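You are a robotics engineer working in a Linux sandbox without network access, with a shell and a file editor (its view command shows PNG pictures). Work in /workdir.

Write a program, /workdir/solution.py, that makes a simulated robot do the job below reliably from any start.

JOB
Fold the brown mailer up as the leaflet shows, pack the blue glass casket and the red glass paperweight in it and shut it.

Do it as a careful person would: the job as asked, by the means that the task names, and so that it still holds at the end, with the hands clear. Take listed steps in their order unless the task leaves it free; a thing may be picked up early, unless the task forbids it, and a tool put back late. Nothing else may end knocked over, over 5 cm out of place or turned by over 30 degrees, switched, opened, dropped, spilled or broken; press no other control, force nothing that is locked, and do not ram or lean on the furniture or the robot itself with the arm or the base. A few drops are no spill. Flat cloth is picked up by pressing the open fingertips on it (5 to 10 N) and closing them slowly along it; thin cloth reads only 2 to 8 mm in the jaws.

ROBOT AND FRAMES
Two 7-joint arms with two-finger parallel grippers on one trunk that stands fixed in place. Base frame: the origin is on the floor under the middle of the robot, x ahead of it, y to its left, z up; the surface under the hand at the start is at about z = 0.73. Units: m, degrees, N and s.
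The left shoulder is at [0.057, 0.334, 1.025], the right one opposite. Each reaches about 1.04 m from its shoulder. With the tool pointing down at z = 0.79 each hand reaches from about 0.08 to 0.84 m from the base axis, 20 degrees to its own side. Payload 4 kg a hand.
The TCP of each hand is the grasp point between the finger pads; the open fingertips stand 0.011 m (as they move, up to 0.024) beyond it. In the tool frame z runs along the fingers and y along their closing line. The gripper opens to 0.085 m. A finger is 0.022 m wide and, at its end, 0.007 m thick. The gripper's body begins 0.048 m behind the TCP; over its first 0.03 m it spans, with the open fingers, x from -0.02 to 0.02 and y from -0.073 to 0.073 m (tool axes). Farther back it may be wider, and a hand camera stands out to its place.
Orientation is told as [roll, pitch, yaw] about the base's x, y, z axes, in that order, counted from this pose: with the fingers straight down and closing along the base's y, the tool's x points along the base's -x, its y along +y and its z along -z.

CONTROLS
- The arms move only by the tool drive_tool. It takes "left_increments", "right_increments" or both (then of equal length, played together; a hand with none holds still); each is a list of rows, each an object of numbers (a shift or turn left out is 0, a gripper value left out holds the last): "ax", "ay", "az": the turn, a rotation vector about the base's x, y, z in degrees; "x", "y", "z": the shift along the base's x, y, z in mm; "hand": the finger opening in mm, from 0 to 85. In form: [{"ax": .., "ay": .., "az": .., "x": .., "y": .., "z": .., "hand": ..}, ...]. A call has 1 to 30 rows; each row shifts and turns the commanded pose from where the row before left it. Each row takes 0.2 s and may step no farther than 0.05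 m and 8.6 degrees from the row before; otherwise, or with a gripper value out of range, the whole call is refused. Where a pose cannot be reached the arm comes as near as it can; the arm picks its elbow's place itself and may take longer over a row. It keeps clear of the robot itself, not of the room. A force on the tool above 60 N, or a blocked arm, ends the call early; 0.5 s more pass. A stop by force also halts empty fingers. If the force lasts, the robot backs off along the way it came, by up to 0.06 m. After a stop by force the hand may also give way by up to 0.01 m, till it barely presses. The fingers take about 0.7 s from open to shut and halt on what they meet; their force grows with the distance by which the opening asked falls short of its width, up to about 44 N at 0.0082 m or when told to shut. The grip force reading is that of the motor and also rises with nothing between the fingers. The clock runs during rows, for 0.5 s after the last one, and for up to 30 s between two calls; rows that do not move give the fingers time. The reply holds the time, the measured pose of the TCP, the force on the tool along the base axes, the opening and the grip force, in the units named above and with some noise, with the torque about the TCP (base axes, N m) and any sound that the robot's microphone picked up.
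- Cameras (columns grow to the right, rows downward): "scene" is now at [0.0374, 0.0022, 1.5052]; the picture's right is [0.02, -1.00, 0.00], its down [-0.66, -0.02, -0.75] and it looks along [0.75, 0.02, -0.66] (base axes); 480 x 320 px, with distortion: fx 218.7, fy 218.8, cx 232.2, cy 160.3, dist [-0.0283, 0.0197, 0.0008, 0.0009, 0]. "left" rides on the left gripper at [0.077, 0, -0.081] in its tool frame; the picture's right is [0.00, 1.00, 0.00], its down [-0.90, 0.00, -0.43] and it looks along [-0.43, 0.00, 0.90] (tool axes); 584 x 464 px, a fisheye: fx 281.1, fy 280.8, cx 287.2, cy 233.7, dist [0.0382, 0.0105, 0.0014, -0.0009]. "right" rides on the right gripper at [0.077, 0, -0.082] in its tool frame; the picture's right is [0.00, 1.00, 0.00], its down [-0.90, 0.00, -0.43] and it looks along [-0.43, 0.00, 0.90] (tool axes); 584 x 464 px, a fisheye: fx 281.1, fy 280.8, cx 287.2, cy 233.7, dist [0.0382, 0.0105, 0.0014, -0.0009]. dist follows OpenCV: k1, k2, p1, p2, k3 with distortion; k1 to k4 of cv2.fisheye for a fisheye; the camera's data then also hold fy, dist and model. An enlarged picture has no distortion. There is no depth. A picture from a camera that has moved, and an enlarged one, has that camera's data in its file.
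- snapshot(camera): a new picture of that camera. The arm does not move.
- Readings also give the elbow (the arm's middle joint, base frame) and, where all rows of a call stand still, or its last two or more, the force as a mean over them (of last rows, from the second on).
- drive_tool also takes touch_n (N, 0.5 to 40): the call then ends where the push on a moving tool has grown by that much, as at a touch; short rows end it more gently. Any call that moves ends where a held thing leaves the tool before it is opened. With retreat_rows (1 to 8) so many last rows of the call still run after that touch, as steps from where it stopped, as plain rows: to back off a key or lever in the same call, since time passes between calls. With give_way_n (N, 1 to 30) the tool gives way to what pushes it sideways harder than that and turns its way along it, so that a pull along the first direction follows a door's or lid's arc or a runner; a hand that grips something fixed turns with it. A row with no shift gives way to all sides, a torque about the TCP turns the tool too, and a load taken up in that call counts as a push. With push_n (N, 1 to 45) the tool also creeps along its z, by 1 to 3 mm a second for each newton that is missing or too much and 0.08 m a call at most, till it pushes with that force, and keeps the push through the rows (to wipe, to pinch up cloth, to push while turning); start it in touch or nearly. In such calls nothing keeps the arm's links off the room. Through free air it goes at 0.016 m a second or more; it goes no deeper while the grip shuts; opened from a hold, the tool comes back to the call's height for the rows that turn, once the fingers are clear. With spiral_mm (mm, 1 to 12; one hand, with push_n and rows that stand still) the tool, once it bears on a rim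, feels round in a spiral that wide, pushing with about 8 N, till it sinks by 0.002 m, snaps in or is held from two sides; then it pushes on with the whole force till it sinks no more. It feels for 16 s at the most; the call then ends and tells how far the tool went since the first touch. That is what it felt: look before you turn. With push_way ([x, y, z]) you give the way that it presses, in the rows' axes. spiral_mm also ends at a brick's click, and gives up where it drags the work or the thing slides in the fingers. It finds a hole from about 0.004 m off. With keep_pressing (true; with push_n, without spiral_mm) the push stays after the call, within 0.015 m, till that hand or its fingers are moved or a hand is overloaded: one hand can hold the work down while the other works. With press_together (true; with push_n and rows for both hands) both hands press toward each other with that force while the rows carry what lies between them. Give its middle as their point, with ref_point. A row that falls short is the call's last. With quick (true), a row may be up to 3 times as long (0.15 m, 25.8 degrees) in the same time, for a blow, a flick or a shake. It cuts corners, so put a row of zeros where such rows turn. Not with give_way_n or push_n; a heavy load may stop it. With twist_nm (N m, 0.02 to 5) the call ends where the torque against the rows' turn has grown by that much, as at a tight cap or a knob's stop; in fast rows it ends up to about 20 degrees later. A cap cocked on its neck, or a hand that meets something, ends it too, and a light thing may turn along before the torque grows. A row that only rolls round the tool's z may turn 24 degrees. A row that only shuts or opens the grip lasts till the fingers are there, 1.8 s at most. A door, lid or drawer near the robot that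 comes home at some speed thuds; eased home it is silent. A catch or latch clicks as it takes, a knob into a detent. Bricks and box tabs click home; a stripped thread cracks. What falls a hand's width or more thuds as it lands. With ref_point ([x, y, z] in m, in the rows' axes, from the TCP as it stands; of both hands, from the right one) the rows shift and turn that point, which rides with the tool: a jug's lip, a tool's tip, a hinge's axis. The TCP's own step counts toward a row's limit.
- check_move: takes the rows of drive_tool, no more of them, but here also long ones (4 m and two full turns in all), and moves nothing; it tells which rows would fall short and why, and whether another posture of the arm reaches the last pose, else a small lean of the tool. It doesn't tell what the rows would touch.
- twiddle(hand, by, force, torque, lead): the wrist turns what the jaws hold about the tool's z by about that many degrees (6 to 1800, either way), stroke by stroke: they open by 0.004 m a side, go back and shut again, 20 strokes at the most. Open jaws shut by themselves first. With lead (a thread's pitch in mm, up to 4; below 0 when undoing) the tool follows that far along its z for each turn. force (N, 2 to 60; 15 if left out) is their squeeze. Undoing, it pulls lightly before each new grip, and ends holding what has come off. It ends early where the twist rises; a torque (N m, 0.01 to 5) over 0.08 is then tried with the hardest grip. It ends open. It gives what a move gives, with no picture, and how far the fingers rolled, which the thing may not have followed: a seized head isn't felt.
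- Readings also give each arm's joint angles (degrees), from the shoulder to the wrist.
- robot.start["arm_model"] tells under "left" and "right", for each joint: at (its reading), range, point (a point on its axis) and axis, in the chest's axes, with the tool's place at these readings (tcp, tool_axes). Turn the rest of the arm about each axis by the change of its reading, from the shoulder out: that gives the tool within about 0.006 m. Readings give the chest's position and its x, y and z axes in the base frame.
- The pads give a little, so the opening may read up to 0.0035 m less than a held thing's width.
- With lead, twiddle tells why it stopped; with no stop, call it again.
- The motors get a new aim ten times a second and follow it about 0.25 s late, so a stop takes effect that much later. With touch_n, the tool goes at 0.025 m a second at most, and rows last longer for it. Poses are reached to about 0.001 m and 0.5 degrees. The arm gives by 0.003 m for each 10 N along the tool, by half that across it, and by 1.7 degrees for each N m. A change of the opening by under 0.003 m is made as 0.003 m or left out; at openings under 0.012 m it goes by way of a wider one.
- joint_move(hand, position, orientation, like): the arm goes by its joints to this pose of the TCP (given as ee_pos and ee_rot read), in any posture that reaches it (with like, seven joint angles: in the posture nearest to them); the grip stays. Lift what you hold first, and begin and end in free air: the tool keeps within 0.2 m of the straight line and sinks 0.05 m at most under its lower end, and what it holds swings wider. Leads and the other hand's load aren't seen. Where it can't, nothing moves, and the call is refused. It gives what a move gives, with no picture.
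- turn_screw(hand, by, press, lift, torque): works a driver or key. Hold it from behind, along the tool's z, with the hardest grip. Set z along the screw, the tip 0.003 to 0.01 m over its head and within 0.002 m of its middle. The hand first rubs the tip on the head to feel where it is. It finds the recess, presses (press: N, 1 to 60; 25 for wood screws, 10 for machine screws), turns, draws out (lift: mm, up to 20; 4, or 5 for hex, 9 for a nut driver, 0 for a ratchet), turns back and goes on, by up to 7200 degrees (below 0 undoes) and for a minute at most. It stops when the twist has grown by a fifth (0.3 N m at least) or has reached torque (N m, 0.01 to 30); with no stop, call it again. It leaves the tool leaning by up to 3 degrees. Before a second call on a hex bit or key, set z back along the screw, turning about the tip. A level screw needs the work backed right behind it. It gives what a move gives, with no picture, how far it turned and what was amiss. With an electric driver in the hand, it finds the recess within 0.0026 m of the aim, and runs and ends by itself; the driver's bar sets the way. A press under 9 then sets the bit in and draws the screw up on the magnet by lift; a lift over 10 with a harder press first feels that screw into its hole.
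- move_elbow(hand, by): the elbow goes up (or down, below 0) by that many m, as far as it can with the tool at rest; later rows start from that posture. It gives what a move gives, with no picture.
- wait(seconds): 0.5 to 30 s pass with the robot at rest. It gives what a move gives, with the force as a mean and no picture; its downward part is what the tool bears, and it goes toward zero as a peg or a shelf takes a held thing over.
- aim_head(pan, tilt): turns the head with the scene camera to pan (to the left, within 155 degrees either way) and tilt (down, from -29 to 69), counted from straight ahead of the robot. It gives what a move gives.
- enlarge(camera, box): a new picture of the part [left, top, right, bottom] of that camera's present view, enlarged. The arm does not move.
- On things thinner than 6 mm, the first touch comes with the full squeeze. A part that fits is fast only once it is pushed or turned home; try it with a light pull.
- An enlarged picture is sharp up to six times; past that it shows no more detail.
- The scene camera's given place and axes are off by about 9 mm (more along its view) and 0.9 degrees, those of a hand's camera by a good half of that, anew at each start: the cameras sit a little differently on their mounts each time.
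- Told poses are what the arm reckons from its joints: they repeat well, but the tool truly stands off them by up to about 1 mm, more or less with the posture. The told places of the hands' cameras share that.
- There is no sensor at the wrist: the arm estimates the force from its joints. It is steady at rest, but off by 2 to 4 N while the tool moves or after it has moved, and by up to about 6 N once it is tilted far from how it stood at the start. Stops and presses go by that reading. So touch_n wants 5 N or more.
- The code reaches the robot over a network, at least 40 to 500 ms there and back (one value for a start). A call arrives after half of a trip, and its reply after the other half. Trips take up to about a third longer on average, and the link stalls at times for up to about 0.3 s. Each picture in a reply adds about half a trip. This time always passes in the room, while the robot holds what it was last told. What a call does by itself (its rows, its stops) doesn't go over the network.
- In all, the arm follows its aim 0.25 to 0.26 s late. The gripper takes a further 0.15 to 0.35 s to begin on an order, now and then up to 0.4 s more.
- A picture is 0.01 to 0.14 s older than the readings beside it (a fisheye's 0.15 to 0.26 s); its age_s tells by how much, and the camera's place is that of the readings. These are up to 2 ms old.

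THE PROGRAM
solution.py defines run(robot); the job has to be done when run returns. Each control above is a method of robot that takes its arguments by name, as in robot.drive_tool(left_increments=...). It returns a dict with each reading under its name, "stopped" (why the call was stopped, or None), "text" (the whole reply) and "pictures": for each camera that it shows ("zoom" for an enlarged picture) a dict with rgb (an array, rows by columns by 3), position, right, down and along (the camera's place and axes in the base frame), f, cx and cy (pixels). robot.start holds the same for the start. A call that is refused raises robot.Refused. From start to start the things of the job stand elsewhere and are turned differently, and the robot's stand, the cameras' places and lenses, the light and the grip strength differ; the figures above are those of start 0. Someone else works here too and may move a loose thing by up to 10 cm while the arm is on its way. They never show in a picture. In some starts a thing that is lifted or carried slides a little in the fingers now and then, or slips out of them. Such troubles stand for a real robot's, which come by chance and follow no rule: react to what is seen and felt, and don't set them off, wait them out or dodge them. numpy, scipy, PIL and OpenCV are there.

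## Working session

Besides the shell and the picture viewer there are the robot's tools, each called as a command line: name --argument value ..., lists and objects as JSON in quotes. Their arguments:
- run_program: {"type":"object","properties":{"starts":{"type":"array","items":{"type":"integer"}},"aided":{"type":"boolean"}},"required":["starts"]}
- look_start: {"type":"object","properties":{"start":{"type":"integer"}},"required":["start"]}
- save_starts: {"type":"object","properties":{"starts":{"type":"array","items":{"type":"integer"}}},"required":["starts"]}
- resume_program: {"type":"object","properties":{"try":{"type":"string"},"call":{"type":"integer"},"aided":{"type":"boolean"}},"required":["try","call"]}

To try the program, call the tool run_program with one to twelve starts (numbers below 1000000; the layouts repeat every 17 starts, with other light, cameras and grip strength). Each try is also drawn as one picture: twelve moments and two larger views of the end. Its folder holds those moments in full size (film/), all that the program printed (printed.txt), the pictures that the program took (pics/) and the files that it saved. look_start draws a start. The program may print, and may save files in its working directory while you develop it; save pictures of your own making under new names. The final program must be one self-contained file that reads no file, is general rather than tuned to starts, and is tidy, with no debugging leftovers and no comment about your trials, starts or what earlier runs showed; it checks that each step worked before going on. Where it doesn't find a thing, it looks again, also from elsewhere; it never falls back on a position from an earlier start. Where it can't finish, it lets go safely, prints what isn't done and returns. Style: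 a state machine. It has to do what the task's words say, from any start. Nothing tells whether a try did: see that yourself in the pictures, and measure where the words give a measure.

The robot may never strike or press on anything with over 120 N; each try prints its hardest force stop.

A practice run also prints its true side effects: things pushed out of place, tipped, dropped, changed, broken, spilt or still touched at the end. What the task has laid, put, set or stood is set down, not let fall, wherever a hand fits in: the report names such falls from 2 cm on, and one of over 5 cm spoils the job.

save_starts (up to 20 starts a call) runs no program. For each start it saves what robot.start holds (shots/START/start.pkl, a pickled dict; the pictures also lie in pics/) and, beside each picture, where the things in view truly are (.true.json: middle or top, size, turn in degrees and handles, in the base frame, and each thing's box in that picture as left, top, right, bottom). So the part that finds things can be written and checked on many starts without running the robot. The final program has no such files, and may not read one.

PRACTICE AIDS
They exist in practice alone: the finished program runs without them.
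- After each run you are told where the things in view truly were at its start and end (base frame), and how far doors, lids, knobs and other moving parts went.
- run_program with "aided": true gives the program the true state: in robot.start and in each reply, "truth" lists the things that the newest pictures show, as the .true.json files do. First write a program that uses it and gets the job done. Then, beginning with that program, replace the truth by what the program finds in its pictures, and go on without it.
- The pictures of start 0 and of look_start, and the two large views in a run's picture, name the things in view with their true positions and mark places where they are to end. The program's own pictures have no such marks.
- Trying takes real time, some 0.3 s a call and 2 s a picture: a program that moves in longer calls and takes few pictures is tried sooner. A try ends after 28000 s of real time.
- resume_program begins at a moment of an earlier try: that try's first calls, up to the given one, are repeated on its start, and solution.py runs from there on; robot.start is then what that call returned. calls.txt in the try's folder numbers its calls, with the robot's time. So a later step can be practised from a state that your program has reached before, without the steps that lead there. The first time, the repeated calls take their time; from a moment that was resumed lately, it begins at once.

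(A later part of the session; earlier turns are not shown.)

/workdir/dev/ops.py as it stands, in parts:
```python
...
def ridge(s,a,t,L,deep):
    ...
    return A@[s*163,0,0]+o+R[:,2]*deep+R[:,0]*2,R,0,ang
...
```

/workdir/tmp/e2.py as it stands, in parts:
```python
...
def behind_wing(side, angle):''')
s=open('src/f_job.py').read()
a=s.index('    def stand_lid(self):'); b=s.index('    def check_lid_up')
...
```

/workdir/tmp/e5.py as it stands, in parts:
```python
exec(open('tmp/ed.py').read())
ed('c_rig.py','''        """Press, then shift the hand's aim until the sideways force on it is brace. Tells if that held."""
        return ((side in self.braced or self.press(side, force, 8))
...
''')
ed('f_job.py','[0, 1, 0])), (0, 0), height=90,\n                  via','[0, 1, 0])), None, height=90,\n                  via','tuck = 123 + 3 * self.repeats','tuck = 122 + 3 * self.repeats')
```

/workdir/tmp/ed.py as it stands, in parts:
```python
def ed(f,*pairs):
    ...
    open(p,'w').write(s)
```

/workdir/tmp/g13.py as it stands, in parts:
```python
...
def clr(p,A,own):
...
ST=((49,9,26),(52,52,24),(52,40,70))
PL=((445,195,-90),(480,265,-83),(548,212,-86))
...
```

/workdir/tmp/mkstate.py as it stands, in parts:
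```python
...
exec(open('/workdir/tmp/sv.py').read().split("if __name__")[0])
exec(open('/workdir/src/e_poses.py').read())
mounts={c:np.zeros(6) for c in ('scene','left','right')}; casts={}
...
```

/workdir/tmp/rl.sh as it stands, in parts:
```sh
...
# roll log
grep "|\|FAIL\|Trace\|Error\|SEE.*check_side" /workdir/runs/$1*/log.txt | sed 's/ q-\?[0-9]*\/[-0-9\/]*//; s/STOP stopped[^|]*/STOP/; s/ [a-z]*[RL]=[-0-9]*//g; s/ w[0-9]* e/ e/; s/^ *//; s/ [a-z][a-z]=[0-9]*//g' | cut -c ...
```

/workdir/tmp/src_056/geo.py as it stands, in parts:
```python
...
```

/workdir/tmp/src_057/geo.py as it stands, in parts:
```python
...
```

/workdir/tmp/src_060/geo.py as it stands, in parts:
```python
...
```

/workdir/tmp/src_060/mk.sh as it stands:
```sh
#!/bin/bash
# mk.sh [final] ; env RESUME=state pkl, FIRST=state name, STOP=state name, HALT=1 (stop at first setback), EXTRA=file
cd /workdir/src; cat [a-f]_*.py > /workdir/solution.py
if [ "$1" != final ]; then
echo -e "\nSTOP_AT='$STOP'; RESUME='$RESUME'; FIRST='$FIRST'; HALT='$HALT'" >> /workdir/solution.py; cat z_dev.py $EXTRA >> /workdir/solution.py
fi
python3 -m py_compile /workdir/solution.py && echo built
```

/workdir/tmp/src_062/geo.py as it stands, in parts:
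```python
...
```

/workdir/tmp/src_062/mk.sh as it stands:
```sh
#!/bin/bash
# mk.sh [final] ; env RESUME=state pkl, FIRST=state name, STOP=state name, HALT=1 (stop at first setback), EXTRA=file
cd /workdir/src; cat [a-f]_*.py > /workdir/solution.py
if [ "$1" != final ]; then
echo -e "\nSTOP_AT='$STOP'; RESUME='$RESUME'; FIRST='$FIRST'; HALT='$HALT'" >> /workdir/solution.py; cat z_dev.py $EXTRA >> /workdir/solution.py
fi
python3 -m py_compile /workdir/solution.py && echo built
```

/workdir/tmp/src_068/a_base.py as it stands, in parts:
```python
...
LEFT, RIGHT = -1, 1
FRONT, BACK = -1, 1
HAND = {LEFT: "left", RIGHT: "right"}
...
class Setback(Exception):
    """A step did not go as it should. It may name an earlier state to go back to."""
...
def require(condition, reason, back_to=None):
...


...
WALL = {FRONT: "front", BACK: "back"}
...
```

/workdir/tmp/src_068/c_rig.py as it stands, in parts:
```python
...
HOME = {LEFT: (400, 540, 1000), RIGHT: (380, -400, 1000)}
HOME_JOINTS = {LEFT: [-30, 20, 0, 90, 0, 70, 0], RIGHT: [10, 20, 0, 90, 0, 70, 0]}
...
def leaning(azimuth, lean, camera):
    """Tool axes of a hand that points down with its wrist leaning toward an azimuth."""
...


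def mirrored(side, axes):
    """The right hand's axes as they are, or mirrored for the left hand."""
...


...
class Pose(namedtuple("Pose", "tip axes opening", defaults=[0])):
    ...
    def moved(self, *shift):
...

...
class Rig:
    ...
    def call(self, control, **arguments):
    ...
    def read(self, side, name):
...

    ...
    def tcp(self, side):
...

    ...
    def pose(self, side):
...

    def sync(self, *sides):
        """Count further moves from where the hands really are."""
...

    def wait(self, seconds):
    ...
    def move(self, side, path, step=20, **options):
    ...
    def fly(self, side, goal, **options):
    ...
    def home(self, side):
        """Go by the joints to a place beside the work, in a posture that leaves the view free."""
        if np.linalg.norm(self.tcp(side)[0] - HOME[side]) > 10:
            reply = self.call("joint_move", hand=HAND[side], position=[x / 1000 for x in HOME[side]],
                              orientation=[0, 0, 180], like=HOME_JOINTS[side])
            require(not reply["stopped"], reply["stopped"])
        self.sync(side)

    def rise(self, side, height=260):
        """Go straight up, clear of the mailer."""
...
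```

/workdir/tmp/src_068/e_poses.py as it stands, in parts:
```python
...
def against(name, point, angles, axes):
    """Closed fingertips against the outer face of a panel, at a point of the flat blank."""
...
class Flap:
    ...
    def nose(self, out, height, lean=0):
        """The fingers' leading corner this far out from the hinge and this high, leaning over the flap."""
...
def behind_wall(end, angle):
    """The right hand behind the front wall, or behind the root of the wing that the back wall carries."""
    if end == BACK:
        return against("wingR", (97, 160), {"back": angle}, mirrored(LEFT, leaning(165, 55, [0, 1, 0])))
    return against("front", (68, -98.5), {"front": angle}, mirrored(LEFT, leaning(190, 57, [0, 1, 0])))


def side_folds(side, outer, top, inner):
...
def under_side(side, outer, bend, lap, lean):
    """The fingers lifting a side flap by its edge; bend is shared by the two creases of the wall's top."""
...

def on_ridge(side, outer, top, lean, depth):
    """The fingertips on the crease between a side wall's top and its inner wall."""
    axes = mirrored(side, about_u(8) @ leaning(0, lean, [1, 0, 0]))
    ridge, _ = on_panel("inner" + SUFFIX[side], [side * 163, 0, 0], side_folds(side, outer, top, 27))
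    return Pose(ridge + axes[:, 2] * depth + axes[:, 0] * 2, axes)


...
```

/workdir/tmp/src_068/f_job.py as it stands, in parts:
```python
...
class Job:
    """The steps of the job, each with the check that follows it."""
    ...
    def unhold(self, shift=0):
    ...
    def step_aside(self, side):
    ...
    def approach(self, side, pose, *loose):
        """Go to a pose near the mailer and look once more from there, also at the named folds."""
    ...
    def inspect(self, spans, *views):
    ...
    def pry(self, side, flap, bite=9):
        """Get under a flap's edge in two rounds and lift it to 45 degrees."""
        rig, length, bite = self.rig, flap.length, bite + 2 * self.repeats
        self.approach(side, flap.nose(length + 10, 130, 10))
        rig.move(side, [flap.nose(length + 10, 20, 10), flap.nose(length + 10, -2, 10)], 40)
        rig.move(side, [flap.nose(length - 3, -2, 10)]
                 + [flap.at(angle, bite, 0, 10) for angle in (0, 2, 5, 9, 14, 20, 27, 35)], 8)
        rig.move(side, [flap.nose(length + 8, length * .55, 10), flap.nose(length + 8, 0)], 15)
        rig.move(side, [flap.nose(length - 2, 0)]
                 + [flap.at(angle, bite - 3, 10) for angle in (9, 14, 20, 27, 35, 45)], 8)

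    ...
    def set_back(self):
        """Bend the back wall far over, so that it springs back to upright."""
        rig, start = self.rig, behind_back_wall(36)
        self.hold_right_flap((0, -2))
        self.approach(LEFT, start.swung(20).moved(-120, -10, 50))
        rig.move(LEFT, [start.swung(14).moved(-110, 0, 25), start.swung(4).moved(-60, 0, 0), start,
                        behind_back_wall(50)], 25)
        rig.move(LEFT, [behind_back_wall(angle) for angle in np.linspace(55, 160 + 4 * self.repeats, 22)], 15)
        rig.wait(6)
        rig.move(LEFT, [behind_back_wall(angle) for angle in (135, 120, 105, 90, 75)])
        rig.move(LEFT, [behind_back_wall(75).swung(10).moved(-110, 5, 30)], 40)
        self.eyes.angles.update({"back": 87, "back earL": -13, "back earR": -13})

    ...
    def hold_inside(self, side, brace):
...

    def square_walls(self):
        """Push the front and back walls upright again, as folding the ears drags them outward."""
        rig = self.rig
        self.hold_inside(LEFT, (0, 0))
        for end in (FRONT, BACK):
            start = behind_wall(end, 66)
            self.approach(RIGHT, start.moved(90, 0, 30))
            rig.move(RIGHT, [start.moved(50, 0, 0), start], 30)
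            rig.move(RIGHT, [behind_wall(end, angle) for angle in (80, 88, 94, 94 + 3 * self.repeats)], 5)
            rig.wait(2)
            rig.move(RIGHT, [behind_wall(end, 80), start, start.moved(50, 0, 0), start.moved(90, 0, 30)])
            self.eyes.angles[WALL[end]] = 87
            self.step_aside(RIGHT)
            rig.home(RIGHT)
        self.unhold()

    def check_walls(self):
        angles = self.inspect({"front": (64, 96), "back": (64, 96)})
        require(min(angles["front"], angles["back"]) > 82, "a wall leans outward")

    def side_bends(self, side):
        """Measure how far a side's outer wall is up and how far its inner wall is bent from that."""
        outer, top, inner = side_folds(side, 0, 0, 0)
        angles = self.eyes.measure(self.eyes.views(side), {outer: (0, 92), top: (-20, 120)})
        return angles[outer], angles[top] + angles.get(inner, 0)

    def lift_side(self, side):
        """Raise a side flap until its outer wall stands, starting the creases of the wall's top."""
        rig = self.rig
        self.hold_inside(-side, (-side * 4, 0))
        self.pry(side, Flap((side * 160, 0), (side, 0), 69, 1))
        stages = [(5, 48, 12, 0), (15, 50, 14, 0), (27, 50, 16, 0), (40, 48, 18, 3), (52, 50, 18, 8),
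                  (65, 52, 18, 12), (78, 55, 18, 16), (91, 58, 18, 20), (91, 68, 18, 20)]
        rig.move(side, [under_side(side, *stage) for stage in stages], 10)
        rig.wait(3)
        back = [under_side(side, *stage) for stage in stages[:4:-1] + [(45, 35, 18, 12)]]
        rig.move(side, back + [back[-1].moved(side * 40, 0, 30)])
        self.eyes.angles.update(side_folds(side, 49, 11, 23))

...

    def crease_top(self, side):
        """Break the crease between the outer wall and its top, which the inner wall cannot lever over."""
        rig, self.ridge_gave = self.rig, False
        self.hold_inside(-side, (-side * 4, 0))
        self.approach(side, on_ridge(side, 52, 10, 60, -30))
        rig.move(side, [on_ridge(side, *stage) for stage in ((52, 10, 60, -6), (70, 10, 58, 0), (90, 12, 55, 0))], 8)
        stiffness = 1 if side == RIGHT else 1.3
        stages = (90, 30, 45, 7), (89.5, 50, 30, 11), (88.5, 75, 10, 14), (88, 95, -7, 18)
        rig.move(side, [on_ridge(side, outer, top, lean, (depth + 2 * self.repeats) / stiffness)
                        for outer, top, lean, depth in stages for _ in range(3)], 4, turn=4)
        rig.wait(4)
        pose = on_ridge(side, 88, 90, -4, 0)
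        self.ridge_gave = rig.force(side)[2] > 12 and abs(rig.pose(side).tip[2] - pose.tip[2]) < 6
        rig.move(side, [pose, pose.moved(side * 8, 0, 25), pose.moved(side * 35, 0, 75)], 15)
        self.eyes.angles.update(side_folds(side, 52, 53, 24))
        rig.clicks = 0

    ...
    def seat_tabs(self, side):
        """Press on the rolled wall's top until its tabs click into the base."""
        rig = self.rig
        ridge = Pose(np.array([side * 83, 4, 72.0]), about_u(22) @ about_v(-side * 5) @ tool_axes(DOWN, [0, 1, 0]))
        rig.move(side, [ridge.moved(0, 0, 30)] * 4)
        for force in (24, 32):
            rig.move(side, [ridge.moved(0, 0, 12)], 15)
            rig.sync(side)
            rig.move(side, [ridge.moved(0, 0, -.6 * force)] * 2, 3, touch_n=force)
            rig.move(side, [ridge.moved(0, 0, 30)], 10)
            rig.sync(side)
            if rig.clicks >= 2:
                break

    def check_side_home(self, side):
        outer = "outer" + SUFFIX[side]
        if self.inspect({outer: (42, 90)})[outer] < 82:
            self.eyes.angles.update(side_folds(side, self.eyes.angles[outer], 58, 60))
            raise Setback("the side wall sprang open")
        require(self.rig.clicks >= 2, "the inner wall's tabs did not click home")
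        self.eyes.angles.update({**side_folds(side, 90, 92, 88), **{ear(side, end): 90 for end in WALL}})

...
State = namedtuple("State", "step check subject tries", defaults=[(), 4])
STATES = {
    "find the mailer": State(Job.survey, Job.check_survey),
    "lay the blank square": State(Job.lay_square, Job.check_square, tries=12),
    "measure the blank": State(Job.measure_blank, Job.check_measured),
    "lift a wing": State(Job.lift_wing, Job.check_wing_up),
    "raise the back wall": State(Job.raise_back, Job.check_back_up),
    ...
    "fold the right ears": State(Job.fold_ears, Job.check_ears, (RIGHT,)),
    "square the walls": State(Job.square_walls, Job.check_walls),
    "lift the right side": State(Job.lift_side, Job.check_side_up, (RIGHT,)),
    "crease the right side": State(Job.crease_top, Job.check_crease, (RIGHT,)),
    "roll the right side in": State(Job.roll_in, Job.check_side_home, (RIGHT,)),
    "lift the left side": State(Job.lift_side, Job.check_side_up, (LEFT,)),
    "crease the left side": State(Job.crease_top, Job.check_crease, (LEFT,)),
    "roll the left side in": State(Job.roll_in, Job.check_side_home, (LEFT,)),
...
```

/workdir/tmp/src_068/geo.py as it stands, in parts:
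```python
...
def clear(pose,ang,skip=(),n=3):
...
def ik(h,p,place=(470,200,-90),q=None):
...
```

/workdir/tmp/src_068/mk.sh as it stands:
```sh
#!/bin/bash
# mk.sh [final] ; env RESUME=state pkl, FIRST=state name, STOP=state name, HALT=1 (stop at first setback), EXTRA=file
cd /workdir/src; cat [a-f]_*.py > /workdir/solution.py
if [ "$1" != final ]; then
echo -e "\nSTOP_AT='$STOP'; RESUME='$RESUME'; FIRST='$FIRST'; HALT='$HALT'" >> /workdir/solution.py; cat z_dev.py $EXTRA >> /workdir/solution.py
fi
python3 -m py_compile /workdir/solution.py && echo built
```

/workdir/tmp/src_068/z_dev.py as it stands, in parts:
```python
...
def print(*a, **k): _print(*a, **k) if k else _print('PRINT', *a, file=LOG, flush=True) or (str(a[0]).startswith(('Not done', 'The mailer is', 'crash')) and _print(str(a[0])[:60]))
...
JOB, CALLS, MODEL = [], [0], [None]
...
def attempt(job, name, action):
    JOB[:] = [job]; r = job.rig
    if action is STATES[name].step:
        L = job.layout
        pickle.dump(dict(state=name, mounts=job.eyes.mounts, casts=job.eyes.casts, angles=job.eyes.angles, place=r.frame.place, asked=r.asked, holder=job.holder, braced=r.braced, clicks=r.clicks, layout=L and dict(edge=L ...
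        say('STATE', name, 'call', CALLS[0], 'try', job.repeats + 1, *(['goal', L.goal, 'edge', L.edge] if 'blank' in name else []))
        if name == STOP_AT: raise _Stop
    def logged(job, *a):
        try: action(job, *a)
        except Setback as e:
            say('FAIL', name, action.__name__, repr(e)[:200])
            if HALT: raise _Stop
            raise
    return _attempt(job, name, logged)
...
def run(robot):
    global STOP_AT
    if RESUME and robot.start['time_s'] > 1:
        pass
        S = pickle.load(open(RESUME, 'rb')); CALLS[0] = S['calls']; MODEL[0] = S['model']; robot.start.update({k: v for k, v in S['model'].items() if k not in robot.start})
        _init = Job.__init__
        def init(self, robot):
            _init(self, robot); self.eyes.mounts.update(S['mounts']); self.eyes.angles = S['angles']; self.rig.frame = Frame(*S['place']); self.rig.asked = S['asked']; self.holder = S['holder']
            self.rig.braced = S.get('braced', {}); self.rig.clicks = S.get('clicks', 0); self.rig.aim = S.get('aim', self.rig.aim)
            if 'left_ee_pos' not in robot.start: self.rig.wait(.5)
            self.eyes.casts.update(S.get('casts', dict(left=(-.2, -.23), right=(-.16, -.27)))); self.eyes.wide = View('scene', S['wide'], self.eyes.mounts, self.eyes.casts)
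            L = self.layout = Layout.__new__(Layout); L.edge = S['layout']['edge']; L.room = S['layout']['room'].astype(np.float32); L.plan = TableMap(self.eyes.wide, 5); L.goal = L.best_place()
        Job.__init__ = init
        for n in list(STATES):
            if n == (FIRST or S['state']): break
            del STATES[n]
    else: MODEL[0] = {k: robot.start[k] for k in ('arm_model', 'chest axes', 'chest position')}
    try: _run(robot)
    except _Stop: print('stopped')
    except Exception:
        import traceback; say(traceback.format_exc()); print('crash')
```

```bash
cd /workdir; cp -r src tmp/src_070; cat > tmp/e.py <<'E'
exec(open('tmp/ed.py').read())
ed('e_poses.py','''        return against("wingR", (97, 160), {"back": angle}, mirrored(LEFT, leaning(165, 55, [0, 1, 0])))
    return against("front", (68, -98.5), {"front": angle}, mirrored(LEFT, leaning(190, 57, [0, 1, 0])))
''','''        return against("wingR", (97, 176), {"back": angle}, leaning(15, 58, [0, 1, 0]))
    return against("front", (45, -105), {"front": angle}, leaning(-70, 25, [0, -1, 0]))
''','''def on_ridge(''','''def beside_flap(side):
    """The hand clear of a side flap that stands half up."""
    return under_side(side, 45, 35, 18, 12).moved(side * 40, 0, 30)


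def on_ridge(''')
s=open('src/f_job.py').read()
a=s.index('    def square_walls'); b=s.index('    def side_bends'); old=s[a:b]
new='''    def square_walls(self):
        """Push the front and back walls upright again, as the ears and the side flap drag them outward.

        The ears of a leaning wall stand so high that the side cannot be rolled over them.
        """
        rig = self.rig
        self.hold_inside(LEFT, (0, 0))
        rig.rise(RIGHT, 200)
        rig.home(RIGHT)
        for end, shifts in ((FRONT, [(10, -25, 100), (0, -8, 30)]), (BACK, [(90, 0, 30), (50, 0, 0)])):
            start = behind_wall(end, min(self.eyes.angles[WALL[end]], 76) - 8)
            far, near = (start.moved(*shift) for shift in shifts)
            self.approach(RIGHT, far)
            rig.move(RIGHT, [near, start], 30)
            rig.move(RIGHT, [behind_wall(end, angle) for angle in (80, 88, 93, 93)], 5)
            rig.wait(2)
            rig.move(RIGHT, [behind_wall(end, 80), start, near, far])
            self.eyes.angles[WALL[end]] = 87
            self.step_aside(RIGHT)
            rig.home(RIGHT)
        self.unhold()

    def check_walls(self):
        angles = self.inspect({"front": (64, 96), "back": (64, 96)})
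        require(min(angles["front"], angles["back"]) > 84 - 2 * self.repeats, "a wall leans outward")

'''
s=s.replace(old,''); s=s.replace('    def crease_top(',new+'    def crease_top('); open('src/f_job.py','w').write(s)
ed('f_job.py','''        back = [under_side(side, *stage) for stage in stages[:4:-1] + [(45, 35, 18, 12)]]
        rig.move(side, back + [back[-1].moved(side * 40, 0, 30)])
''','''        rig.move(side, [under_side(side, *stage) for stage in stages[:4:-1] + [(45, 35, 18, 12)]] + [beside_flap(side)])
''','''        self.approach(side, on_ridge(side, 52, 10, 60, -30))
''','''        rig.fly(side, beside_flap(side))
        self.approach(side, on_ridge(side, 52, 10, 60, -30))
''','''        rig.move(side, [ridge.moved(0, 0, 30)] * 4)
        for force in (24, 32):
            rig.move(side, [ridge.moved(0, 0, 12)], 15)
            rig.sync(side)
            rig.move(side, [ridge.moved(0, 0, -.6 * force)] * 2, 3, touch_n=force)
            rig.move(side, [ridge.moved(0, 0, 30)], 10)
            rig.sync(side)
            if rig.clicks >= 2:
                break
''','''        rig.move(side, [ridge.moved(0, 0, 30)] * 4 + [ridge.moved(0, 0, 12)], 15)
        rig.sync(side)
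        for depth in range(4, 25, 4):
            rig.move(side, [ridge.moved(0, 0, -depth)] * 2, 3)
            if rig.force(side)[2] > (20 if rig.clicks >= 2 else 30):
                break
        rig.move(side, [ridge.moved(0, 0, 30)], 10)
''','''            raise Setback("the side wall sprang open")
''','''            raise Setback("the side wall sprang open", "square the walls" if side == RIGHT else "crease the left side")
''','''        rig.move(side, [flap.nose(length + 10, 20, 10), flap.nose(length + 10, -2, 10)], 40)
        rig.move(side, [flap.nose(length - 3, -2, 10)]
''','''        rig.move(side, [flap.nose(length + 10, 20, 10)], 40)
        rig.move(side, [flap.nose(length + 10, -2, 10), flap.nose(length - 3, -2, 10)]
''','''    "square the walls": State(Job.square_walls, Job.check_walls),
    "lift the right side": State(Job.lift_side, Job.check_side_up, (RIGHT,)),
    "crease the right side": State(Job.crease_top, Job.check_crease, (RIGHT,)),
''','''    "lift the right side": State(Job.lift_side, Job.check_side_up, (RIGHT,)),
    "square the walls": State(Job.square_walls, Job.check_walls, tries=7),
    "crease the right side": State(Job.crease_top, Job.check_crease, (RIGHT,), 6),
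''','''State(Job.crease_top, Job.check_crease, (LEFT,)),''','''State(Job.crease_top, Job.check_crease, (LEFT,), 6),''',
'np.linspace(55, 160 + 4 * self.repeats, 22)','np.linspace(55, 163 + 3 * self.repeats, 22)')
ed('c_rig.py','''        if np.linalg.norm(self.tcp(side)[0] - HOME[side]) > 10:
            reply = self.call("joint_move", hand=HAND[side], position=[x / 1000 for x in HOME[side]],
                              orientation=[0, 0, 180], like=HOME_JOINTS[side])
            require(not reply["stopped"], reply["stopped"])
        self.sync(side)
''','''        def go():
            return self.call("joint_move", hand=HAND[side], position=[x / 1000 for x in HOME[side]],
                             orientation=[0, 0, 180], like=HOME_JOINTS[side])["stopped"]

        if np.linalg.norm(self.tcp(side)[0] - HOME[side]) > 10:
            try:
                stopped = go()
            except Setback:  # from higher up there is more room for the way
                self.rise(side, self.pose(side).tip[2] + 100)
                stopped = go()
            require(not stopped, stopped)
        self.sync(side)
''')
E
python3 tmp/e.py; cat > tmp/g13b.py <<'E'
exec(open('/workdir/tmp/g13.py').read().split('for az,lean,pt')[0])
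for a,b,w,l in ((64,72,0,0),(68,78,0,0),(80,80,0,0),(88,87,4,2),(93,89,10,4)):
    print('back',a,[clear(behind_wall(BACK,a),{**B,**side_folds(1,*S),'back':b,'wingR':w,'lid':l},skip=('wingR',),n=1) for S in ST],clr(behind_wall(BACK,a),{**B,'back':b,'wingR':w,'lid':l},'wingR'),[(ik(1,behind_wall(BACK,a),pl)[0].round()[3],round(ik(1,behind_wall(BACK,a),pl)[1])) for pl in PL])
    print('front',a,[clr(behind_wall(FRONT,a),{**B,**side_folds(1,*S),'front':b},'front') for S in ST], behind_wall(FRONT,a).tip)
print(clear(behind_wall(BACK,93).moved(0,0,0),{**B,**side_folds(1,46,7,22),'back':89},skip=('wingR',),n=2))
E
python3 tmp/g13b.py; grep -n "class Setback" -A14 src/a_base.py; S=5 PLACE="[(445,195,-90),(480,265,-83),(548,212,-86)]" python3 src/mock.py
```

```text
back 64 [[(24, 'lid', 'fing')], [(24, 'lid', 'fing')], [(24, 'lid', 'fing')]] (5, 'wingR', 'link') [(np.float64(71.0), 0), (np.float64(34.0), 0), (np.float64(13.0), 0)]
front 64 [(14, 'front', 'link'), (14, 'front', 'link'), (14, 'front', 'link')] [ 46.  -88.3  40.3]
back 68 [[(27, 'lid', 'fing')], [(27, 'lid', 'fing')], [(27, 'lid', 'fing')]] (13, 'wingR', 'link') [(np.float64(73.0), 0), (np.float64(38.0), 0), (np.float64(21.0), 0)]
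front 68 [(16, 'front', 'link'), (16, 'front', 'link'), (16, 'front', 'link')] [ 45.8 -85.2  41.8]
back 80 [[(16, 'lid', 'fing')], [(16, 'lid', 'fing')], [(16, 'lid', 'fing')]] (-6, 'wingR', 'link') [(np.float64(79.0), 0), (np.float64(48.0), 0), (np.float64(36.0), 0)]
front 80 [(14, 'front', 'link'), (14, 'front', 'link'), (14, 'front', 'link')] [ 45.  -75.6  45. ]
back 88 [[(9, 'innerR', 'link')], [(13, 'innerR', 'fing')], [(15, 'lid', 'fing')]] (2, 'wingR', 'link') [(np.float64(83.0), 0), (np.float64(54.0), 0), (np.float64(43.0), 0)]
front 88 [(15, 'front', 'link'), (15, 'front', 'link'), (14, 'innerR', 'link')] [ 44.5 -68.9  46. ]
back 93 [[(0, 'innerR', 'link')], [(9, 'innerR', 'fing')], [(13, 'lid', 'fing')]] (4, 'wingR', 'link') [(np.float64(85.0), 0), (np.float64(57.0), 0), (np.float64(47.0), 0)]
front 93 [(14, 'front', 'link'), (14, 'front', 'link'), (10, 'innerR', 'link')] [ 44.2 -64.6  46.1]
[(4, 'innerR', 'link'), (13, 'lid', 'fing')]
22:class Setback(Exception):
23-    """A step did not go as it should. It may name an earlier state to go back to."""
24-
25-    def __init__(self, reason, back_to=None):
26-        super().__init__(reason)
27-        self.back_to = back_to
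28-
29-
30-def require(condition, reason, back_to=None):
31-    if not condition:
32-        raise Setback(reason, back_to)
33-
34-
35-# ---------------------------------------------------------------- geometry
36-
(445, 195, -90)
start 5
  UNREACH left [450. 366. 944.] [   3.    6.    6.  127. -172.  -25.  174.] roll_in:1535
The mailer is folded, packed and shut.
  ok 420 calls 140 pics 949 s
(480, 265, -83)
start 5
  UNREACH left [464. 435. 944.] [ -23.    9.  -12.  123. -168.  -26.  174.] roll_in:1535
  UNREACH left [403. 384. 937.] [-26.   5. -17. 126.   1.  34. 175.] grab_wall:1196 approach:1161
  UNREACH left [420. 378. 899.] [-45.  18. -39. 123.  10.  33. 175.] release_wall:1203 step_aside:1155
The mailer is folded, packed and shut.
  ok 419 calls 140 pics 949 s
(548, 212, -86)
start 5
  UNREACH right [663.  87. 771.] [ 14.  96. -16.   4. -40.  93.   1.] fold_ears:1427
The mailer is folded, packed and shut.
  ok 423 calls 140 pics 949 s
```

```bash
cd /workdir; cat > tmp/g13b.py <<'E'
exec(open('/workdir/tmp/g13.py').read().split('for az,lean,pt')[0])
for pt in ((97,176),(97,185),(92,180)):
 for az,lean,up in ((15,58,0),(15,58,.3),(15,58,.5),(15,65,.3),(15,65,.5),(18,62,.4)):
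    f=lambda a:against("wingR", pt, {"back": a}, leaning(az, lean, [0, 1, up]))
    print(pt,az,lean,up,'flap',[clear(f(93),{**B,**side_folds(1,*S),'back':89,'wingR':6,'lid':4},skip=('wingR',),n=1)[0] for S in ST[:2]],'wing',clr(f(80),{**B,'back':80},'wingR'),[(int(ik(1,f(68),pl)[0][3]),round(ik(1,f(68),pl)[1])) for pl in PL])
E
python3 tmp/g13b.py
```

```text
(97, 176) 15 58 0 flap [(0, 'innerR', 'link'), (9, 'innerR', 'fing')] wing (-6, 'wingR', 'link') [(73, 0), (37, 0), (20, 0)]
(97, 176) 15 58 0.3 flap [(5, 'innerR', 'link'), (9, 'innerR', 'fing')] wing (-8, 'wingR', 'link') [(72, 0), (36, 0), (19, 0)]
(97, 176) 15 58 0.5 flap [(8, 'innerR', 'link'), (9, 'innerR', 'fing')] wing (-8, 'wingR', 'link') [(72, 0), (36, 0), (19, 0)]
(97, 176) 15 65 0.3 flap [(5, 'innerR', 'link'), (8, 'innerR', 'fing')] wing (-7, 'wingR', 'link') [(72, 0), (35, 0), (16, 0)]
(97, 176) 15 65 0.5 flap [(8, 'innerR', 'link'), (8, 'innerR', 'fing')] wing (-9, 'wingR', 'link') [(72, 0), (35, 0), (16, 0)]
(97, 176) 18 62 0.4 flap [(8, 'innerR', 'link'), (8, 'innerR', 'fing')] wing (-7, 'wingR', 'link') [(68, 0), (27, 0), (4, 64)]
(97, 185) 15 58 0 flap [(9, 'innerR', 'link'), (13, 'lid', 'fing')] wing (-1, 'wingR', 'link') [(72, 0), (36, 0), (17, 0)]
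(97, 185) 15 58 0.3 flap [(6, 'innerR', 'link'), (14, 'innerR', 'fing')] wing (-2, 'wingR', 'link') [(72, 0), (35, 0), (16, 0)]
(97, 185) 15 58 0.5 flap [(10, 'innerR', 'link'), (14, 'innerR', 'fing')] wing (-2, 'wingR', 'link') [(71, 0), (35, 0), (16, 0)]
(97, 185) 15 65 0.3 flap [(6, 'innerR', 'link'), (13, 'innerR', 'fing')] wing (-5, 'wingR', 'link') [(71, 0), (34, 0), (13, 0)]
(97, 185) 15 65 0.5 flap [(9, 'innerR', 'link'), (13, 'innerR', 'fing')] wing (-5, 'wingR', 'link') [(71, 0), (34, 0), (12, 0)]
(97, 185) 18 62 0.4 flap [(9, 'innerR', 'link'), (13, 'innerR', 'fing')] wing (-4, 'wingR', 'link') [(67, 0), (25, 0), (4, 85)]
(92, 180) 15 58 0 flap [(4, 'innerR', 'link'), (8, 'innerR', 'fing')] wing (-5, 'wingR', 'link') [(72, 0), (36, 0), (18, 0)]
(92, 180) 15 58 0.3 flap [(6, 'innerR', 'link'), (8, 'innerR', 'fing')] wing (-7, 'wingR', 'link') [(72, 0), (35, 0), (17, 0)]
(92, 180) 15 58 0.5 flap [(10, 'innerR', 'link'), (8, 'innerR', 'fing')] wing (-8, 'wingR', 'link') [(71, 0), (35, 0), (17, 0)]
(92, 180) 15 65 0.3 flap [(7, 'innerR', 'link'), (6, 'innerR', 'fing')] wing (-7, 'wingR', 'link') [(71, 0), (34, 0), (13, 0)]
(92, 180) 15 65 0.5 flap [(10, 'innerR', 'link'), (7, 'innerR', 'fing')] wing (-8, 'wingR', 'link') [(71, 0), (34, 0), (13, 0)]
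(92, 180) 18 62 0.4 flap [(10, 'lid', 'fing'), (7, 'innerR', 'fing')] wing (-6, 'wingR', 'link') [(67, 0), (25, 0), (4, 79)]
```

```bash
cd /workdir; cat > tmp/e.py <<'E'
exec(open('tmp/ed.py').read())
ed('e_poses.py','(97, 176), {"back": angle}, leaning(15, 58,','(97, 187), {"back": angle}, leaning(15, 56,')
ed('f_job.py','min(self.eyes.angles[WALL[end]], 76) - 8','min(self.eyes.angles[WALL[end]], 78) - 7','(80, 88, 93, 93)','(80, 88, 94, 94)')
E
python3 tmp/e.py; sed -n '/def against/,/^class/p' src/e_poses.py | head -3; cat > src/x_order.py <<'E'
_keep = dict(STATES)
_run2 = _run
def _run(robot):
    first = next(iter(STATES)); STATES.clear(); STATES.update({first + ' 0': _keep[first]}); STATES.update({n: _keep[n] for n in list(_keep)[list(_keep).index('square the walls'):]})
    _run2(robot)
E
RESUME=/workdir/tmp/s115_358.pkl EXTRA=x_order.py STOP="draw the box near" src/mk.sh
```

```text
def against(name, point, angles, axes):
    """Closed fingertips against the outer face of a panel, at a point of the flat blank."""
    spot, panel = on_panel(name, [*point, 0], angles)
built
```

```bash
cd /workdir; rm src/x_order.py; cat > tmp/e.py <<'E'
exec(open('tmp/ed.py').read())
ed('z_dev.py','''        for n in list(STATES):
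            if n == (FIRST or S['state']): break
            del STATES[n]
''','''        old = dict(STATES); STATES.clear(); STATES.update({'>' + (FIRST or S['state']): State(None, None), **old})
''','''    JOB[:] = [job]; r = job.rig
''','''    JOB[:] = [job]; r = job.rig
    if name[0] == '>': return Setback('', name[1:])
''')
E
python3 tmp/e.py; RESUME=/workdir/tmp/s115_358.pkl STOP="draw the box near" src/mk.sh
```

```text
built
```

resume_program --try "068_start115" --call 358 --aided true

```text
start 115: the program ran to its end; ended at 1138 s after 223 calls; force stops 0; side effects: none; picture: runs/071_start115/film.png
truly, at the start (base frame, m): brown mailer middle [0.621, 0.246, 0.731], turned -56.0 degrees; blue glass casket middle [0.663, -0.1, 0.752], turned 22.0 degrees; brown mailer inside top [0.625, 0.248, 0.733], turned -56.0 degrees; red glass paperweight middle [0.692, -0.201, 0.75], turned -80.0 degrees; order board middle [0.675, -0.143, 0.735], turned 16.0 degrees; brown mailer left front ear middle [0.486, 0.288, 0.731], turned to -0.0 degrees (shut 90.0, open 0.0); brown mailer left wall top middle [0.532, 0.379, 0.731], turned to 0.0 degrees (shut 90.0, open 0.0); brown mailer left outer wall middle [0.553, 0.348, 0.731], turned to -0.0 degrees (shut 90.0, open 0.0); brown mailer left inner wall middle [0.512, 0.409, 0.731], turned to 0.0 degrees (shut 90.0, open 0.0); brown mailer front wall middle [0.547, 0.196, 0.731], turned to 0.0 degrees (shut 90.0, open 0.0); brown mailer left back ear middle [0.634, 0.387, 0.731], turned to 0.0 degrees (shut 90.0, open 0.0); brown mailer back wall middle [0.697, 0.297, 0.731], turned to -0.0 degrees (shut 90.0, open 0.0); brown mailer right front ear middle [0.609, 0.105, 0.731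], turned to -0.0 degrees (shut 90.0, open 0.0); brown mailer right outer wall middle [0.69, 0.145, 0.731], turned to -0.0 degrees (shut 90.0, open 0.0); brown mailer left lid wing middle [0.713, 0.431, 0.731], turned to 0.0 degrees (shut 90.0, open 0.0); brown mailer right inner wall middle [0.731, 0.083, 0.731], turned to 0.0 degrees (shut 90.0, open 0.0)
truly, at the end (base frame, m): brown mailer middle [0.55, 0.214, 0.731], turned -85.0 degrees; blue glass casket middle [0.663, -0.1, 0.752], turned 22.0 degrees; brown mailer inside top [0.554, 0.214, 0.733], turned -85.0 degrees; red glass paperweight middle [0.692, -0.201, 0.75], turned -80.0 degrees; brown mailer right lid wing middle [0.616, 0.117, 0.854], turned to 1.0 degrees (shut 90.0, open 0.0); brown mailer right wall top middle [0.557, 0.129, 0.799], turned to 91.4 degrees (shut 90.0, open 0.0); brown mailer right front ear middle [0.526, 0.126, 0.765], turned to 89.5 degrees (shut 90.0, open 0.0); brown mailer right outer wall middle [0.558, 0.126, 0.766], turned to 89.6 degrees (shut 90.0, open 0.0); brown mailer right inner wall middle [0.557, 0.133, 0.766], turned to 88.0 degrees (shut 90.0, open 0.0); order board middle [0.675, -0.143, 0.735], turned 16.0 degrees; brown mailer left lid wing middle [0.599, 0.32, 0.854], turned to 1.7 degrees (shut 90.0, open 0.0); brown mailer tuck flap middle [0.609, 0.219, 0.94], turned to 0.0 degrees (shut 90.0, open 0.0); brown mailer lid middle [0.608, 0.219, 0.854], turned to -0.0 degrees (shut 90.0, open 0.0); brown mailer left wall top middle [0.543, 0.299, 0.799], turned to 93.7 degrees (shut 90.0, open 0.0); brown mailer front wall middle [0.493, 0.209, 0.765], turned to 89.0 degrees (shut 90.0, open 0.0); brown mailer left outer wall middle [0.543, 0.302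, 0.766], turned to 89.6 degrees (shut 90.0, open 0.0)
truly, parts that move: brown mailer left front ear turns from 90 (shut) to 0 (open) degrees: -0 at the start, -0 to 90 on the way, 89.5 at the end; brown mailer left wall top turns from 90 (shut) to 0 (open) degrees: 0 at the start, -0.2 to 99.5 on the way, 93.7 at the end; brown mailer left outer wall turns from 90 (shut) to 0 (open) degrees: -0 at the start, -0 to 90.4 on the way, 89.6 at the end; brown mailer left inner wall turns from 90 (shut) to 0 (open) degrees: 0 at the start, -0.1 to 106.7 on the way, 85.7 at the end; brown mailer front wall turns from 90 (shut) to 0 (open) degrees: 0 at the start, 0 to 90.7 on the way, 89 at the end; brown mailer left back ear turns from 90 (shut) to 0 (open) degrees: 0 at the start, 0 to 90 on the way, 89.5 at the end; brown mailer back wall turns from 90 (shut) to 0 (open) degrees: -0 at the start, -0 to 89.3 on the way, 89.3 at the end; brown mailer right front ear turns from 90 (shut) to 0 (open) degrees: -0 at the start, -0 to 93.4 on the way, 89.5 at the end
```

```bash
cd /workdir; awk '/FAIL/,/STATE crease the left/' runs/071_start115/log.txt | sed 's/STOP stopped[^|]*/STOP/' | cut -c1-150 | grep -v "withdraw\|unhold\|check_walls:[0-9]* *[0-9]* l"; grep "seat_tabs" runs/071_start115/log.txt | tail -7 | cut -c1-150
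```

```text
FAIL roll the right side in check_side_home Setback('the side wall sprang open')
PRINT roll the right side in: the side wall sprang open
STATE square the walls call 409 try 1
  hold:1140 805 l[-10 -11 136] F[1 0 0] w0 e1 q-15/-22/49/-93 
SEE 3 hold:1140 at [546.8 212.1 -86.2] moved [0.1 0.3 0. ] err [-0.2 -0.9 -0.2] n=252 q=0.94 iR=60/72 tR=58/37
  hold:1141 809 l[0 -4 12] F[0 2 -2] w0 e1 q-15/-25/32/-86 
  hold:1144 811 l[0 -4 6] F[-2 -5 26] w0 e5 q-15/-25/31/-85 
  hold:1144 813 l[0 -4 6] F[1 1 26] w0 e0 q-16/-25/30/-84 
  square_walls:1475 820 r[123 -120 156] F[0 -2 0] w0 e70 q-15/33/36/102 
  square_walls:1475 821 r[55 -109 143] F[-1 -1 -1] w0 e1 q-12/37/36/95 
SEE 4 square_walls:1475 at [548.8 212.2 -86. ] moved [2.  0.1 0.3] err [ 1.8 -0.8  0. ] n=331 q=0.86 iR=60/72 tR=58/37
  square_walls:1476 826 r[45 -83 44] F[1 -1 0] w0 e2 q-6/43/26/88 
  square_walls:1477 828 r[43 -68 46] F[3 -7 1] w0 e5 q-8/42/28/91 fr=91 feR=87
  square_walls:1478 831 
  square_walls:1479 833 r[55 -109 143] F[1 -1 -1] w0 e1 q-12/36/37/95 fr=87 feR=84
  square_walls:1481 840 r[214 -58 159] F[0 -2 1] w0 e28 q19/-22/55/-27 
  square_walls:1481 842 r[240 -50 162] F[0 -2 1] w0 e2 q37/-35/65/-89 
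  square_walls:1481 844 ELBOW r[240 -50 162] F[1 -1 1] w0 e2 q12/-19/59/-101 
  square_walls:1482 851 JM r[599 -212 246] F[0 1 0] w0 e399 q7/0/65/13 
  square_walls:1475 855 r[186 111 149] F[1 -2 0] w0 e2 q-14/-41/87/6 
SEE 5 square_walls:1475 at [547.  211.7 -86.1] moved [-1.8 -0.5 -0.1] err [-0.  -2.3 -0.1] n=257 q=0.98 iR=60/72 tR=58/37
  square_walls:1476 858 r[99 110 119] F[0 -3 0] w0 e1 q-14/-41/83/1 
  square_walls:1477 861 r[96 60 131] F[0 1 0] w0 e2 q-16/-42/71/10 ba=88 beR=85 li=8 oR=50 wR=11
  square_walls:1478 864 
  square_walls:1479 867 r[187 109 149] F[0 -1 0] w0 e1 q-15/-40/87/6 ba=85 beR=82 li=1 wR=1
  square_walls:1481 871 r[240 -49 161] F[0 -1 0] w0 e1 q26/-28/62/-94 
  square_walls:1481 872 ELBOW r[240 -49 160] F[-1 -2 -1] w0 e1 q16/-21/60/-99 
  square_walls:1482 879 JM r[599 -208 245] F[1 1 1] w0 e397 q10/-1/64/14 
  check_walls:1486 890 ELBOW l[-20 -70 216] F[-2 0 2] w0 e1 q-30/15/51/-33 
SEE 6 check_walls:1486 at [547.  211.7 -86.2] moved [-0.   0.1 -0.1] err [-0.  -2.3 -0.2] n=422 q=0.89 ba=86/85 fr=88/87 iR=60/71 tR=58/37
STATE crease the right side call 451 try 1
  hold:1140 899 l[-10 -12 135] F[-1 1 0] w0 e0 q-12/-24/48/-91 
SEE 7 hold:1140 at [547.  211.5 -86.2] moved [ 0.  -0.3  0. ] err [-0.  -2.5 -0.2] n=265 q=0.96 iR=60/71 tR=58/37
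  hold:1141 902 l[-1 -5 11] F[-1 1 0] w0 e2 q-14/-27/32/-83 
  hold:1144 904 l[0 -5 6] F[-4 -5 26] w0 e5 q-14/-28/32/-83 
  hold:1144 906 l[0 -5 6] F[-2 0 26] w0 e0 q-14/-28/31/-82 
  crease_top:1493 912 r[198 2 132] F[-1 -1 0] w0 e1 q9/-19/54/-103 
  crease_top:1494 914 r[162 -2 72] F[0 -2 1] w0 e2 q-37/-56/32/-34 
  crease_top:1494 916 ELBOW r[162 -2 73] F[0 -3 1] w0 e1 q-7/-81/53/-22 
SEE 8 crease_top:1494 at [547.1 211.4 -86.1] moved [ 0.1 -0.1  0.1] err [ 0.1 -2.6 -0.1] n=229 q=0.97 iR=60/71 tR=58/37
  crease_top:1495 920 r[89 1 76] F[1 -3 1] w0 e1 q-7/-82/45/-31 ba=83 beR=88 feR=89 iR=70 oR=84 tR=44
  crease_top:1498 926 r[83 2 71] F[2 -7 22] w0 e18 q41/-27/71/-119 beR=93 fr=86 feR=92 iR=66 oR=90 tR=86
  crease_top:1500 931 tR=90
  crease_top:1503 933 r[120 0 147] F[-1 -1 -1] w0 e1 q40/-25/73/-114 beR=82 feR=84 oR=52 tR=50
SEE 9 check_crease:1508 at [547.7 211.8 -85.8] moved [0.6 0.4 0.3] err [ 0.7 -2.2  0.2] n=197 q=0.96 iR=24/65 oR=53/52 tR=94/50
STATE roll the right side in call 471 try 2
  hold:1144 936 l[0 -5 6] F[-5 0 26] w0 e0 q-14/-28/31/-82 
  roll_in:1518 940 r[162 3 101] F[0 -2 -1] w64 e2 q-22/-28/3/0 | 52.0 49.8 64.6 tab u62.2 z77.8 g0 w64.4
SEE 10 roll_in:1518 at [547.2 212.  -86.1] moved [-0.5  0.2 -0.4] err [ 0.2 -2.  -0.1] n=231 q=0.94 iR=24/65 tR=94/50
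  roll_in:1519 945 r[65 2 57] F[2 -2 1] w65 e1 q-13/-33/1/-6 beR=88 feR=89 oR=84 | 84.0 48.7 64.2 tab u25.3 z54.1 g1 w64.8
  roll_in:1523 947 r[71 1 41] F[1 -1 2] w41 e1 q19/-31/19/-19 iR=79 oR=87 tR=56 | 87.0 56.1 79.3 tab u35.9 z27.2 g1 w40.9
  roll_in:1523 949 r[77 1 34] F[1 -1 0] w24 e1 q30/-26/30/-27 iR=94 oR=89 tR=64 | 88.8 64.5 94.5 tab u57.9 z9.1 g1 w24.3
  roll_in:1523 951 r[82 2 42] F[0 -2 -2] w13 e1 q35/-22/37/-30 iR=106 tR=68 | 89.6 67.9 105.6 tab u74.4 z4.1 g2 w12.7
  drop_tabs:1546 952 r[84 2 45] F[-2 0 -4] w9 e2 q35/-22/38/-31 iR=112 | 90.0 68.4 111.6 tab u82.1 z3.5 g8 w9.1
  drop_tabs:1550 954 r[84 3 40] F[1 -3 10] w10 e9 q35/-22/36/-31 iR=110 tR=70 | 90.0 70.3 109.7 tab u82.0 z3.3 g8 w9.7
  drop_tabs:1550 956 r[84 4 35] F[1 -3 12] w10 e9 q35/-22/36/-31 | 89.9 71.3 108.8 tab u82.1 z3.2 g9 w9.7
  drop_tabs:1550 957 r[84 5 27] F[-1 0 11] w10 e10 q35/-22/35/-31 iR=108 tR=72 | 89.9 72.5 107.6 tab u82.0 z3.0 g9 w9.7
  drop_tabs:1554 959 r[85 2 27] F[-1 0 0] w14 e1 q35/-22/36/-31 | 89.8 72.2 107.0 tab u81.0 z3.1 g0 w14.1
  roll_in:1530 960 r[85 2 46] F[0 0 0] w14 e0 q35/-21/38/-31 | 89.8 72.2 107.0 tab u81.0 z3.1 g0 w14.1
  drop_tabs:1546 962 r[84 1 45] F[-2 -1 0] w9 e1 q35/-21/38/-31 | 89.9 72.1 108.0 tab u82.0 z3.1 g19 w9.1
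  drop_tabs:1550 964 r[84 2 45] F[3 -7 19] w10 e13 q35/-21/37/-31 | 90.0 72.2 108.0 tab u82.2 z3.0 g19 w9.7
  drop_tabs:1550 966 r[84 3 40] F[2 -6 21] w10 e14 q35/-21/37/-31 iR=103 tR=78 | 90.1 77.6 102.6 tab u82.0 z2.4 g16 w9.7
  drop_tabs:1550 967 r[84 5 32] F[1 -4 20] w10 e15 q35/-21/36/-31 iR=101 tR=80 | 90.0 79.5 100.8 tab u82.1 z2.2 g15 w9.7
  drop_tabs:1554 969 r[85 2 27] F[0 -1 0] w14 e0 q34/-22/36/-31 | 89.6 78.4 100.9 tab u80.9 z2.4 g0 w13.7
  roll_in:1530 970 r[86 1 45] F[-1 -1 0] w14 e1 q35/-21/38/-31 | 89.7 78.1 101.1 tab u80.8 z2.4 g0 w13.7
  drop_tabs:1546 972 r[84 1 45] F[-3 -3 0] w10 e1 q35/-21/38/-31 iR=102 tR=78 | 89.7 77.8 102.4 tab u82.0 z2.4 g18 w9.7
  drop_tabs:1550 974 r[84 1 45] F[2 -11 18] w10 e14 q37/-24/38/-29 | 90.0 77.8 102.4 tab u82.0 z2.4 g19 w9.7
  drop_tabs:1550 976 r[84 4 39] F[3 -8 18] w10 e14 q37/-24/37/-30 ba=88 fr=88 iR=100 tR=80 | 90.0 80.0 100.3 tab u82.1 z2.2 g16 w9.7 heard: click, cli
  drop_tabs:1554 978 r[85 2 31] F[0 -2 0] w14 e1 q36/-24/37/-30 | 89.7 78.5 100.8 tab u80.9 z2.4 g0 w13.7
  roll_in:1532 980 r[85 -25 98] F[0 0 -1] w26 e1 q39/-21/42/-32 | 89.7 78.5 100.8 tab u80.9 z2.4 g0 w25.6
  seat_tabs:1561 982 r[82 4 83] F[0 -1 2] w0 e1 q41/-19/50/-36 | 89.7 78.5 100.8 tab u80.9 z2.4 g22 w0.0
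  seat_tabs:1564 984 r[81 4 75] F[1 -3 9] w0 e7 q40/-19/49/-35 | 90.0 78.5 100.8 tab u80.9 z2.3 g17 w0.0
  seat_tabs:1564 985 r[81 4 75] F[2 -5 15] w0 e11 q40/-19/49/-35 beR=90 oR=90 | 90.4 78.5 100.8 tab u80.9 z2.3 g17 w0.0
  seat_tabs:1564 986 r[81 5 74] F[3 -6 19] w0 e15 q40/-19/49/-35 iR=98 tR=83 | 90.4 82.6 97.7 tab u82.0 z1.8 g17 w0.0
  seat_tabs:1564 988 r[81 5 73] F[4 -8 24] w0 e18 q40/-19/49/-36 iR=88 tR=93 | 90.4 92.9 87.5 tab u82.1 z0.6 g17 w0.0
  seat_tabs:1567 989 r[84 4 102] F[1 -1 -2] w0 e1 q41/-18/52/-35 | 89.6 92.0 87.4 tab u80.9 z0.8 g22 w0.0
  roll_in:1535 990 r[175 14 192] F[1 -1 0] w0 e1 q42/-14/54/-27 | 89.6 92.0 87.4 tab u80.9 z0.8 g21 w0.0
  roll_in:1536 994 JM r[600 -209 245] F[-1 -1 0] w0 e482 q8/-1/64/13 wL=2
  check_side_home:1571 1001 l[-241 -50 215] F[-1 2 0] w0 e1 q-4/-8/67/-68 
  check_side_home:1571 1006 l[-21 -70 215] F[-2 1 0] w0 e1 q-26/13/51/-31 
  check_side_home:1571 1006 ELBOW l[-21 -70 215] F[-1 1 0] w0 e1 q-26/13/51/-31 
  check_side_home:1571 1010 l[-300 -70 214] F[1 1 1] w0 e1 q-20/3/50/18 
SEE 11 check_side_home:1571 at [546.9 211.8 -86.3] moved [-0.3 -0.2 -0.1] err [-1.1 -1.2 -0.3] n=413 q=0.96 oR=90/90
STATE lift the left side call 515 try 1
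  hold:1140 1016 r[10 -12 136] F[-1 -2 1] w0 e1 q5/-29/55/-126 
SEE 12 hold:1140 at [549.5 212.3 -85.6] moved [2.6 0.5 0.7] err [ 1.5 -0.7  0.4] n=258 q=0.88 
  hold:1141 1019 r[0 -4 11] F[0 -2 1] w0 e0 q2/-32/44/-120 
  hold:1144 1022 r[-2 -2 6] F[6 -8 26] w0 e6 q2/-32/43/-119 
  hold:1144 1023 r[-2 -2 7] F[3 -2 27] w0 e0 q2/-33/42/-118 
  pry:1186 1027 l[-248 1 131] F[-2 1 2] w0 e2 q5/9/52/-90 
SEE 13 pry:1186 at [549.5 213.6 -85.5] moved [0.  1.3 0. ] err [-0.5 -1.4 -0.5] n=271 q=0.99 
  pry:1187 1030 l[-250 0 22] F[1 0 1] w0 e0 q6/8/36/-92 
  pry:1188 1033 l[-227 0 42] F[-10 0 6] w0 e7 q6/9/39/-95 iL=22 tL=14
  pry:1190 1035 l[-247 1 0] F[0 1 2] w0 e1 q-2/3/35/-81 iL=6 tL=-0
  pry:1191 1038 l[-217 1 39] F[-3 0 2] w0 e1 q-3/3/40/-85 iL=36 tL=14
  lift_side:1455 1043 l[-39 3 93] F[-1 1 4] w0 e1 q-19/-16/32/-77 feL=90 iL=49 oL=90 tL=21
  lift_side:1456 1047 beL=90
  lift_side:1457 1050 l[-196 2 130] F[0 0 0] w0 e1 q-11/-8/50/-72 beL=85 feL=85 iL=26 tL=9
SEE 14 check_side_up:1461 at [549.5 212.6 -85.5] moved [ 0. -1.  0.] err [-0.5 -0.4 -0.5] n=216 q=0.99 oL=49/90 tL=11/9
STATE crease the left side call 536 try 1
  seat_tabs:1564 988 r[81 5 73] F[4 -8 24] w0 e18 q40/-19/49/-36 iR=88 tR=93 | 90.4 92.9 87.5 tab u82.1 z0.6 g17 w0.0
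  seat_tabs:1567 989 r[84 4 102] F[1 -1 -2] w0 e1 q41/-18/52/-35 | 89.6 92.0 87.4 tab u80.9 z0.8 g22 w0.0
  seat_tabs:1561 1108 l[-83 5 85] F[-1 2 0] w0 e1 q-13/-122/-20/110 | 89.6 80.9 98.4 tab u80.9 z2.1 g20 w0.0
  seat_tabs:1564 1110 l[-82 5 73] F[1 1 14] w0 e5 q-8/-118/-17/104 iL=98 | 89.7 81.3 98.0 tab u80.8 z2.1 g20 w0.0
  seat_tabs:1564 1111 l[-81 5 72] F[1 0 18] w0 e8 q-7/-117/-17/103 iL=86 tL=94 | 89.6 94.2 86.2 tab u82.1 z0.6 g20 w0.0
  seat_tabs:1564 1112 l[-81 5 71] F[0 -2 24] w0 e11 q-7/-116/-17/102 | 89.7 94.7 85.6 tab u82.0 z0.5 g20 w0.0
  seat_tabs:1567 1114 l[-83 3 101] F[0 1 0] w0 e1 q-16/-125/-23/112 | 89.6 93.7 85.7 tab u80.9 z0.6 g20 w0.0
```

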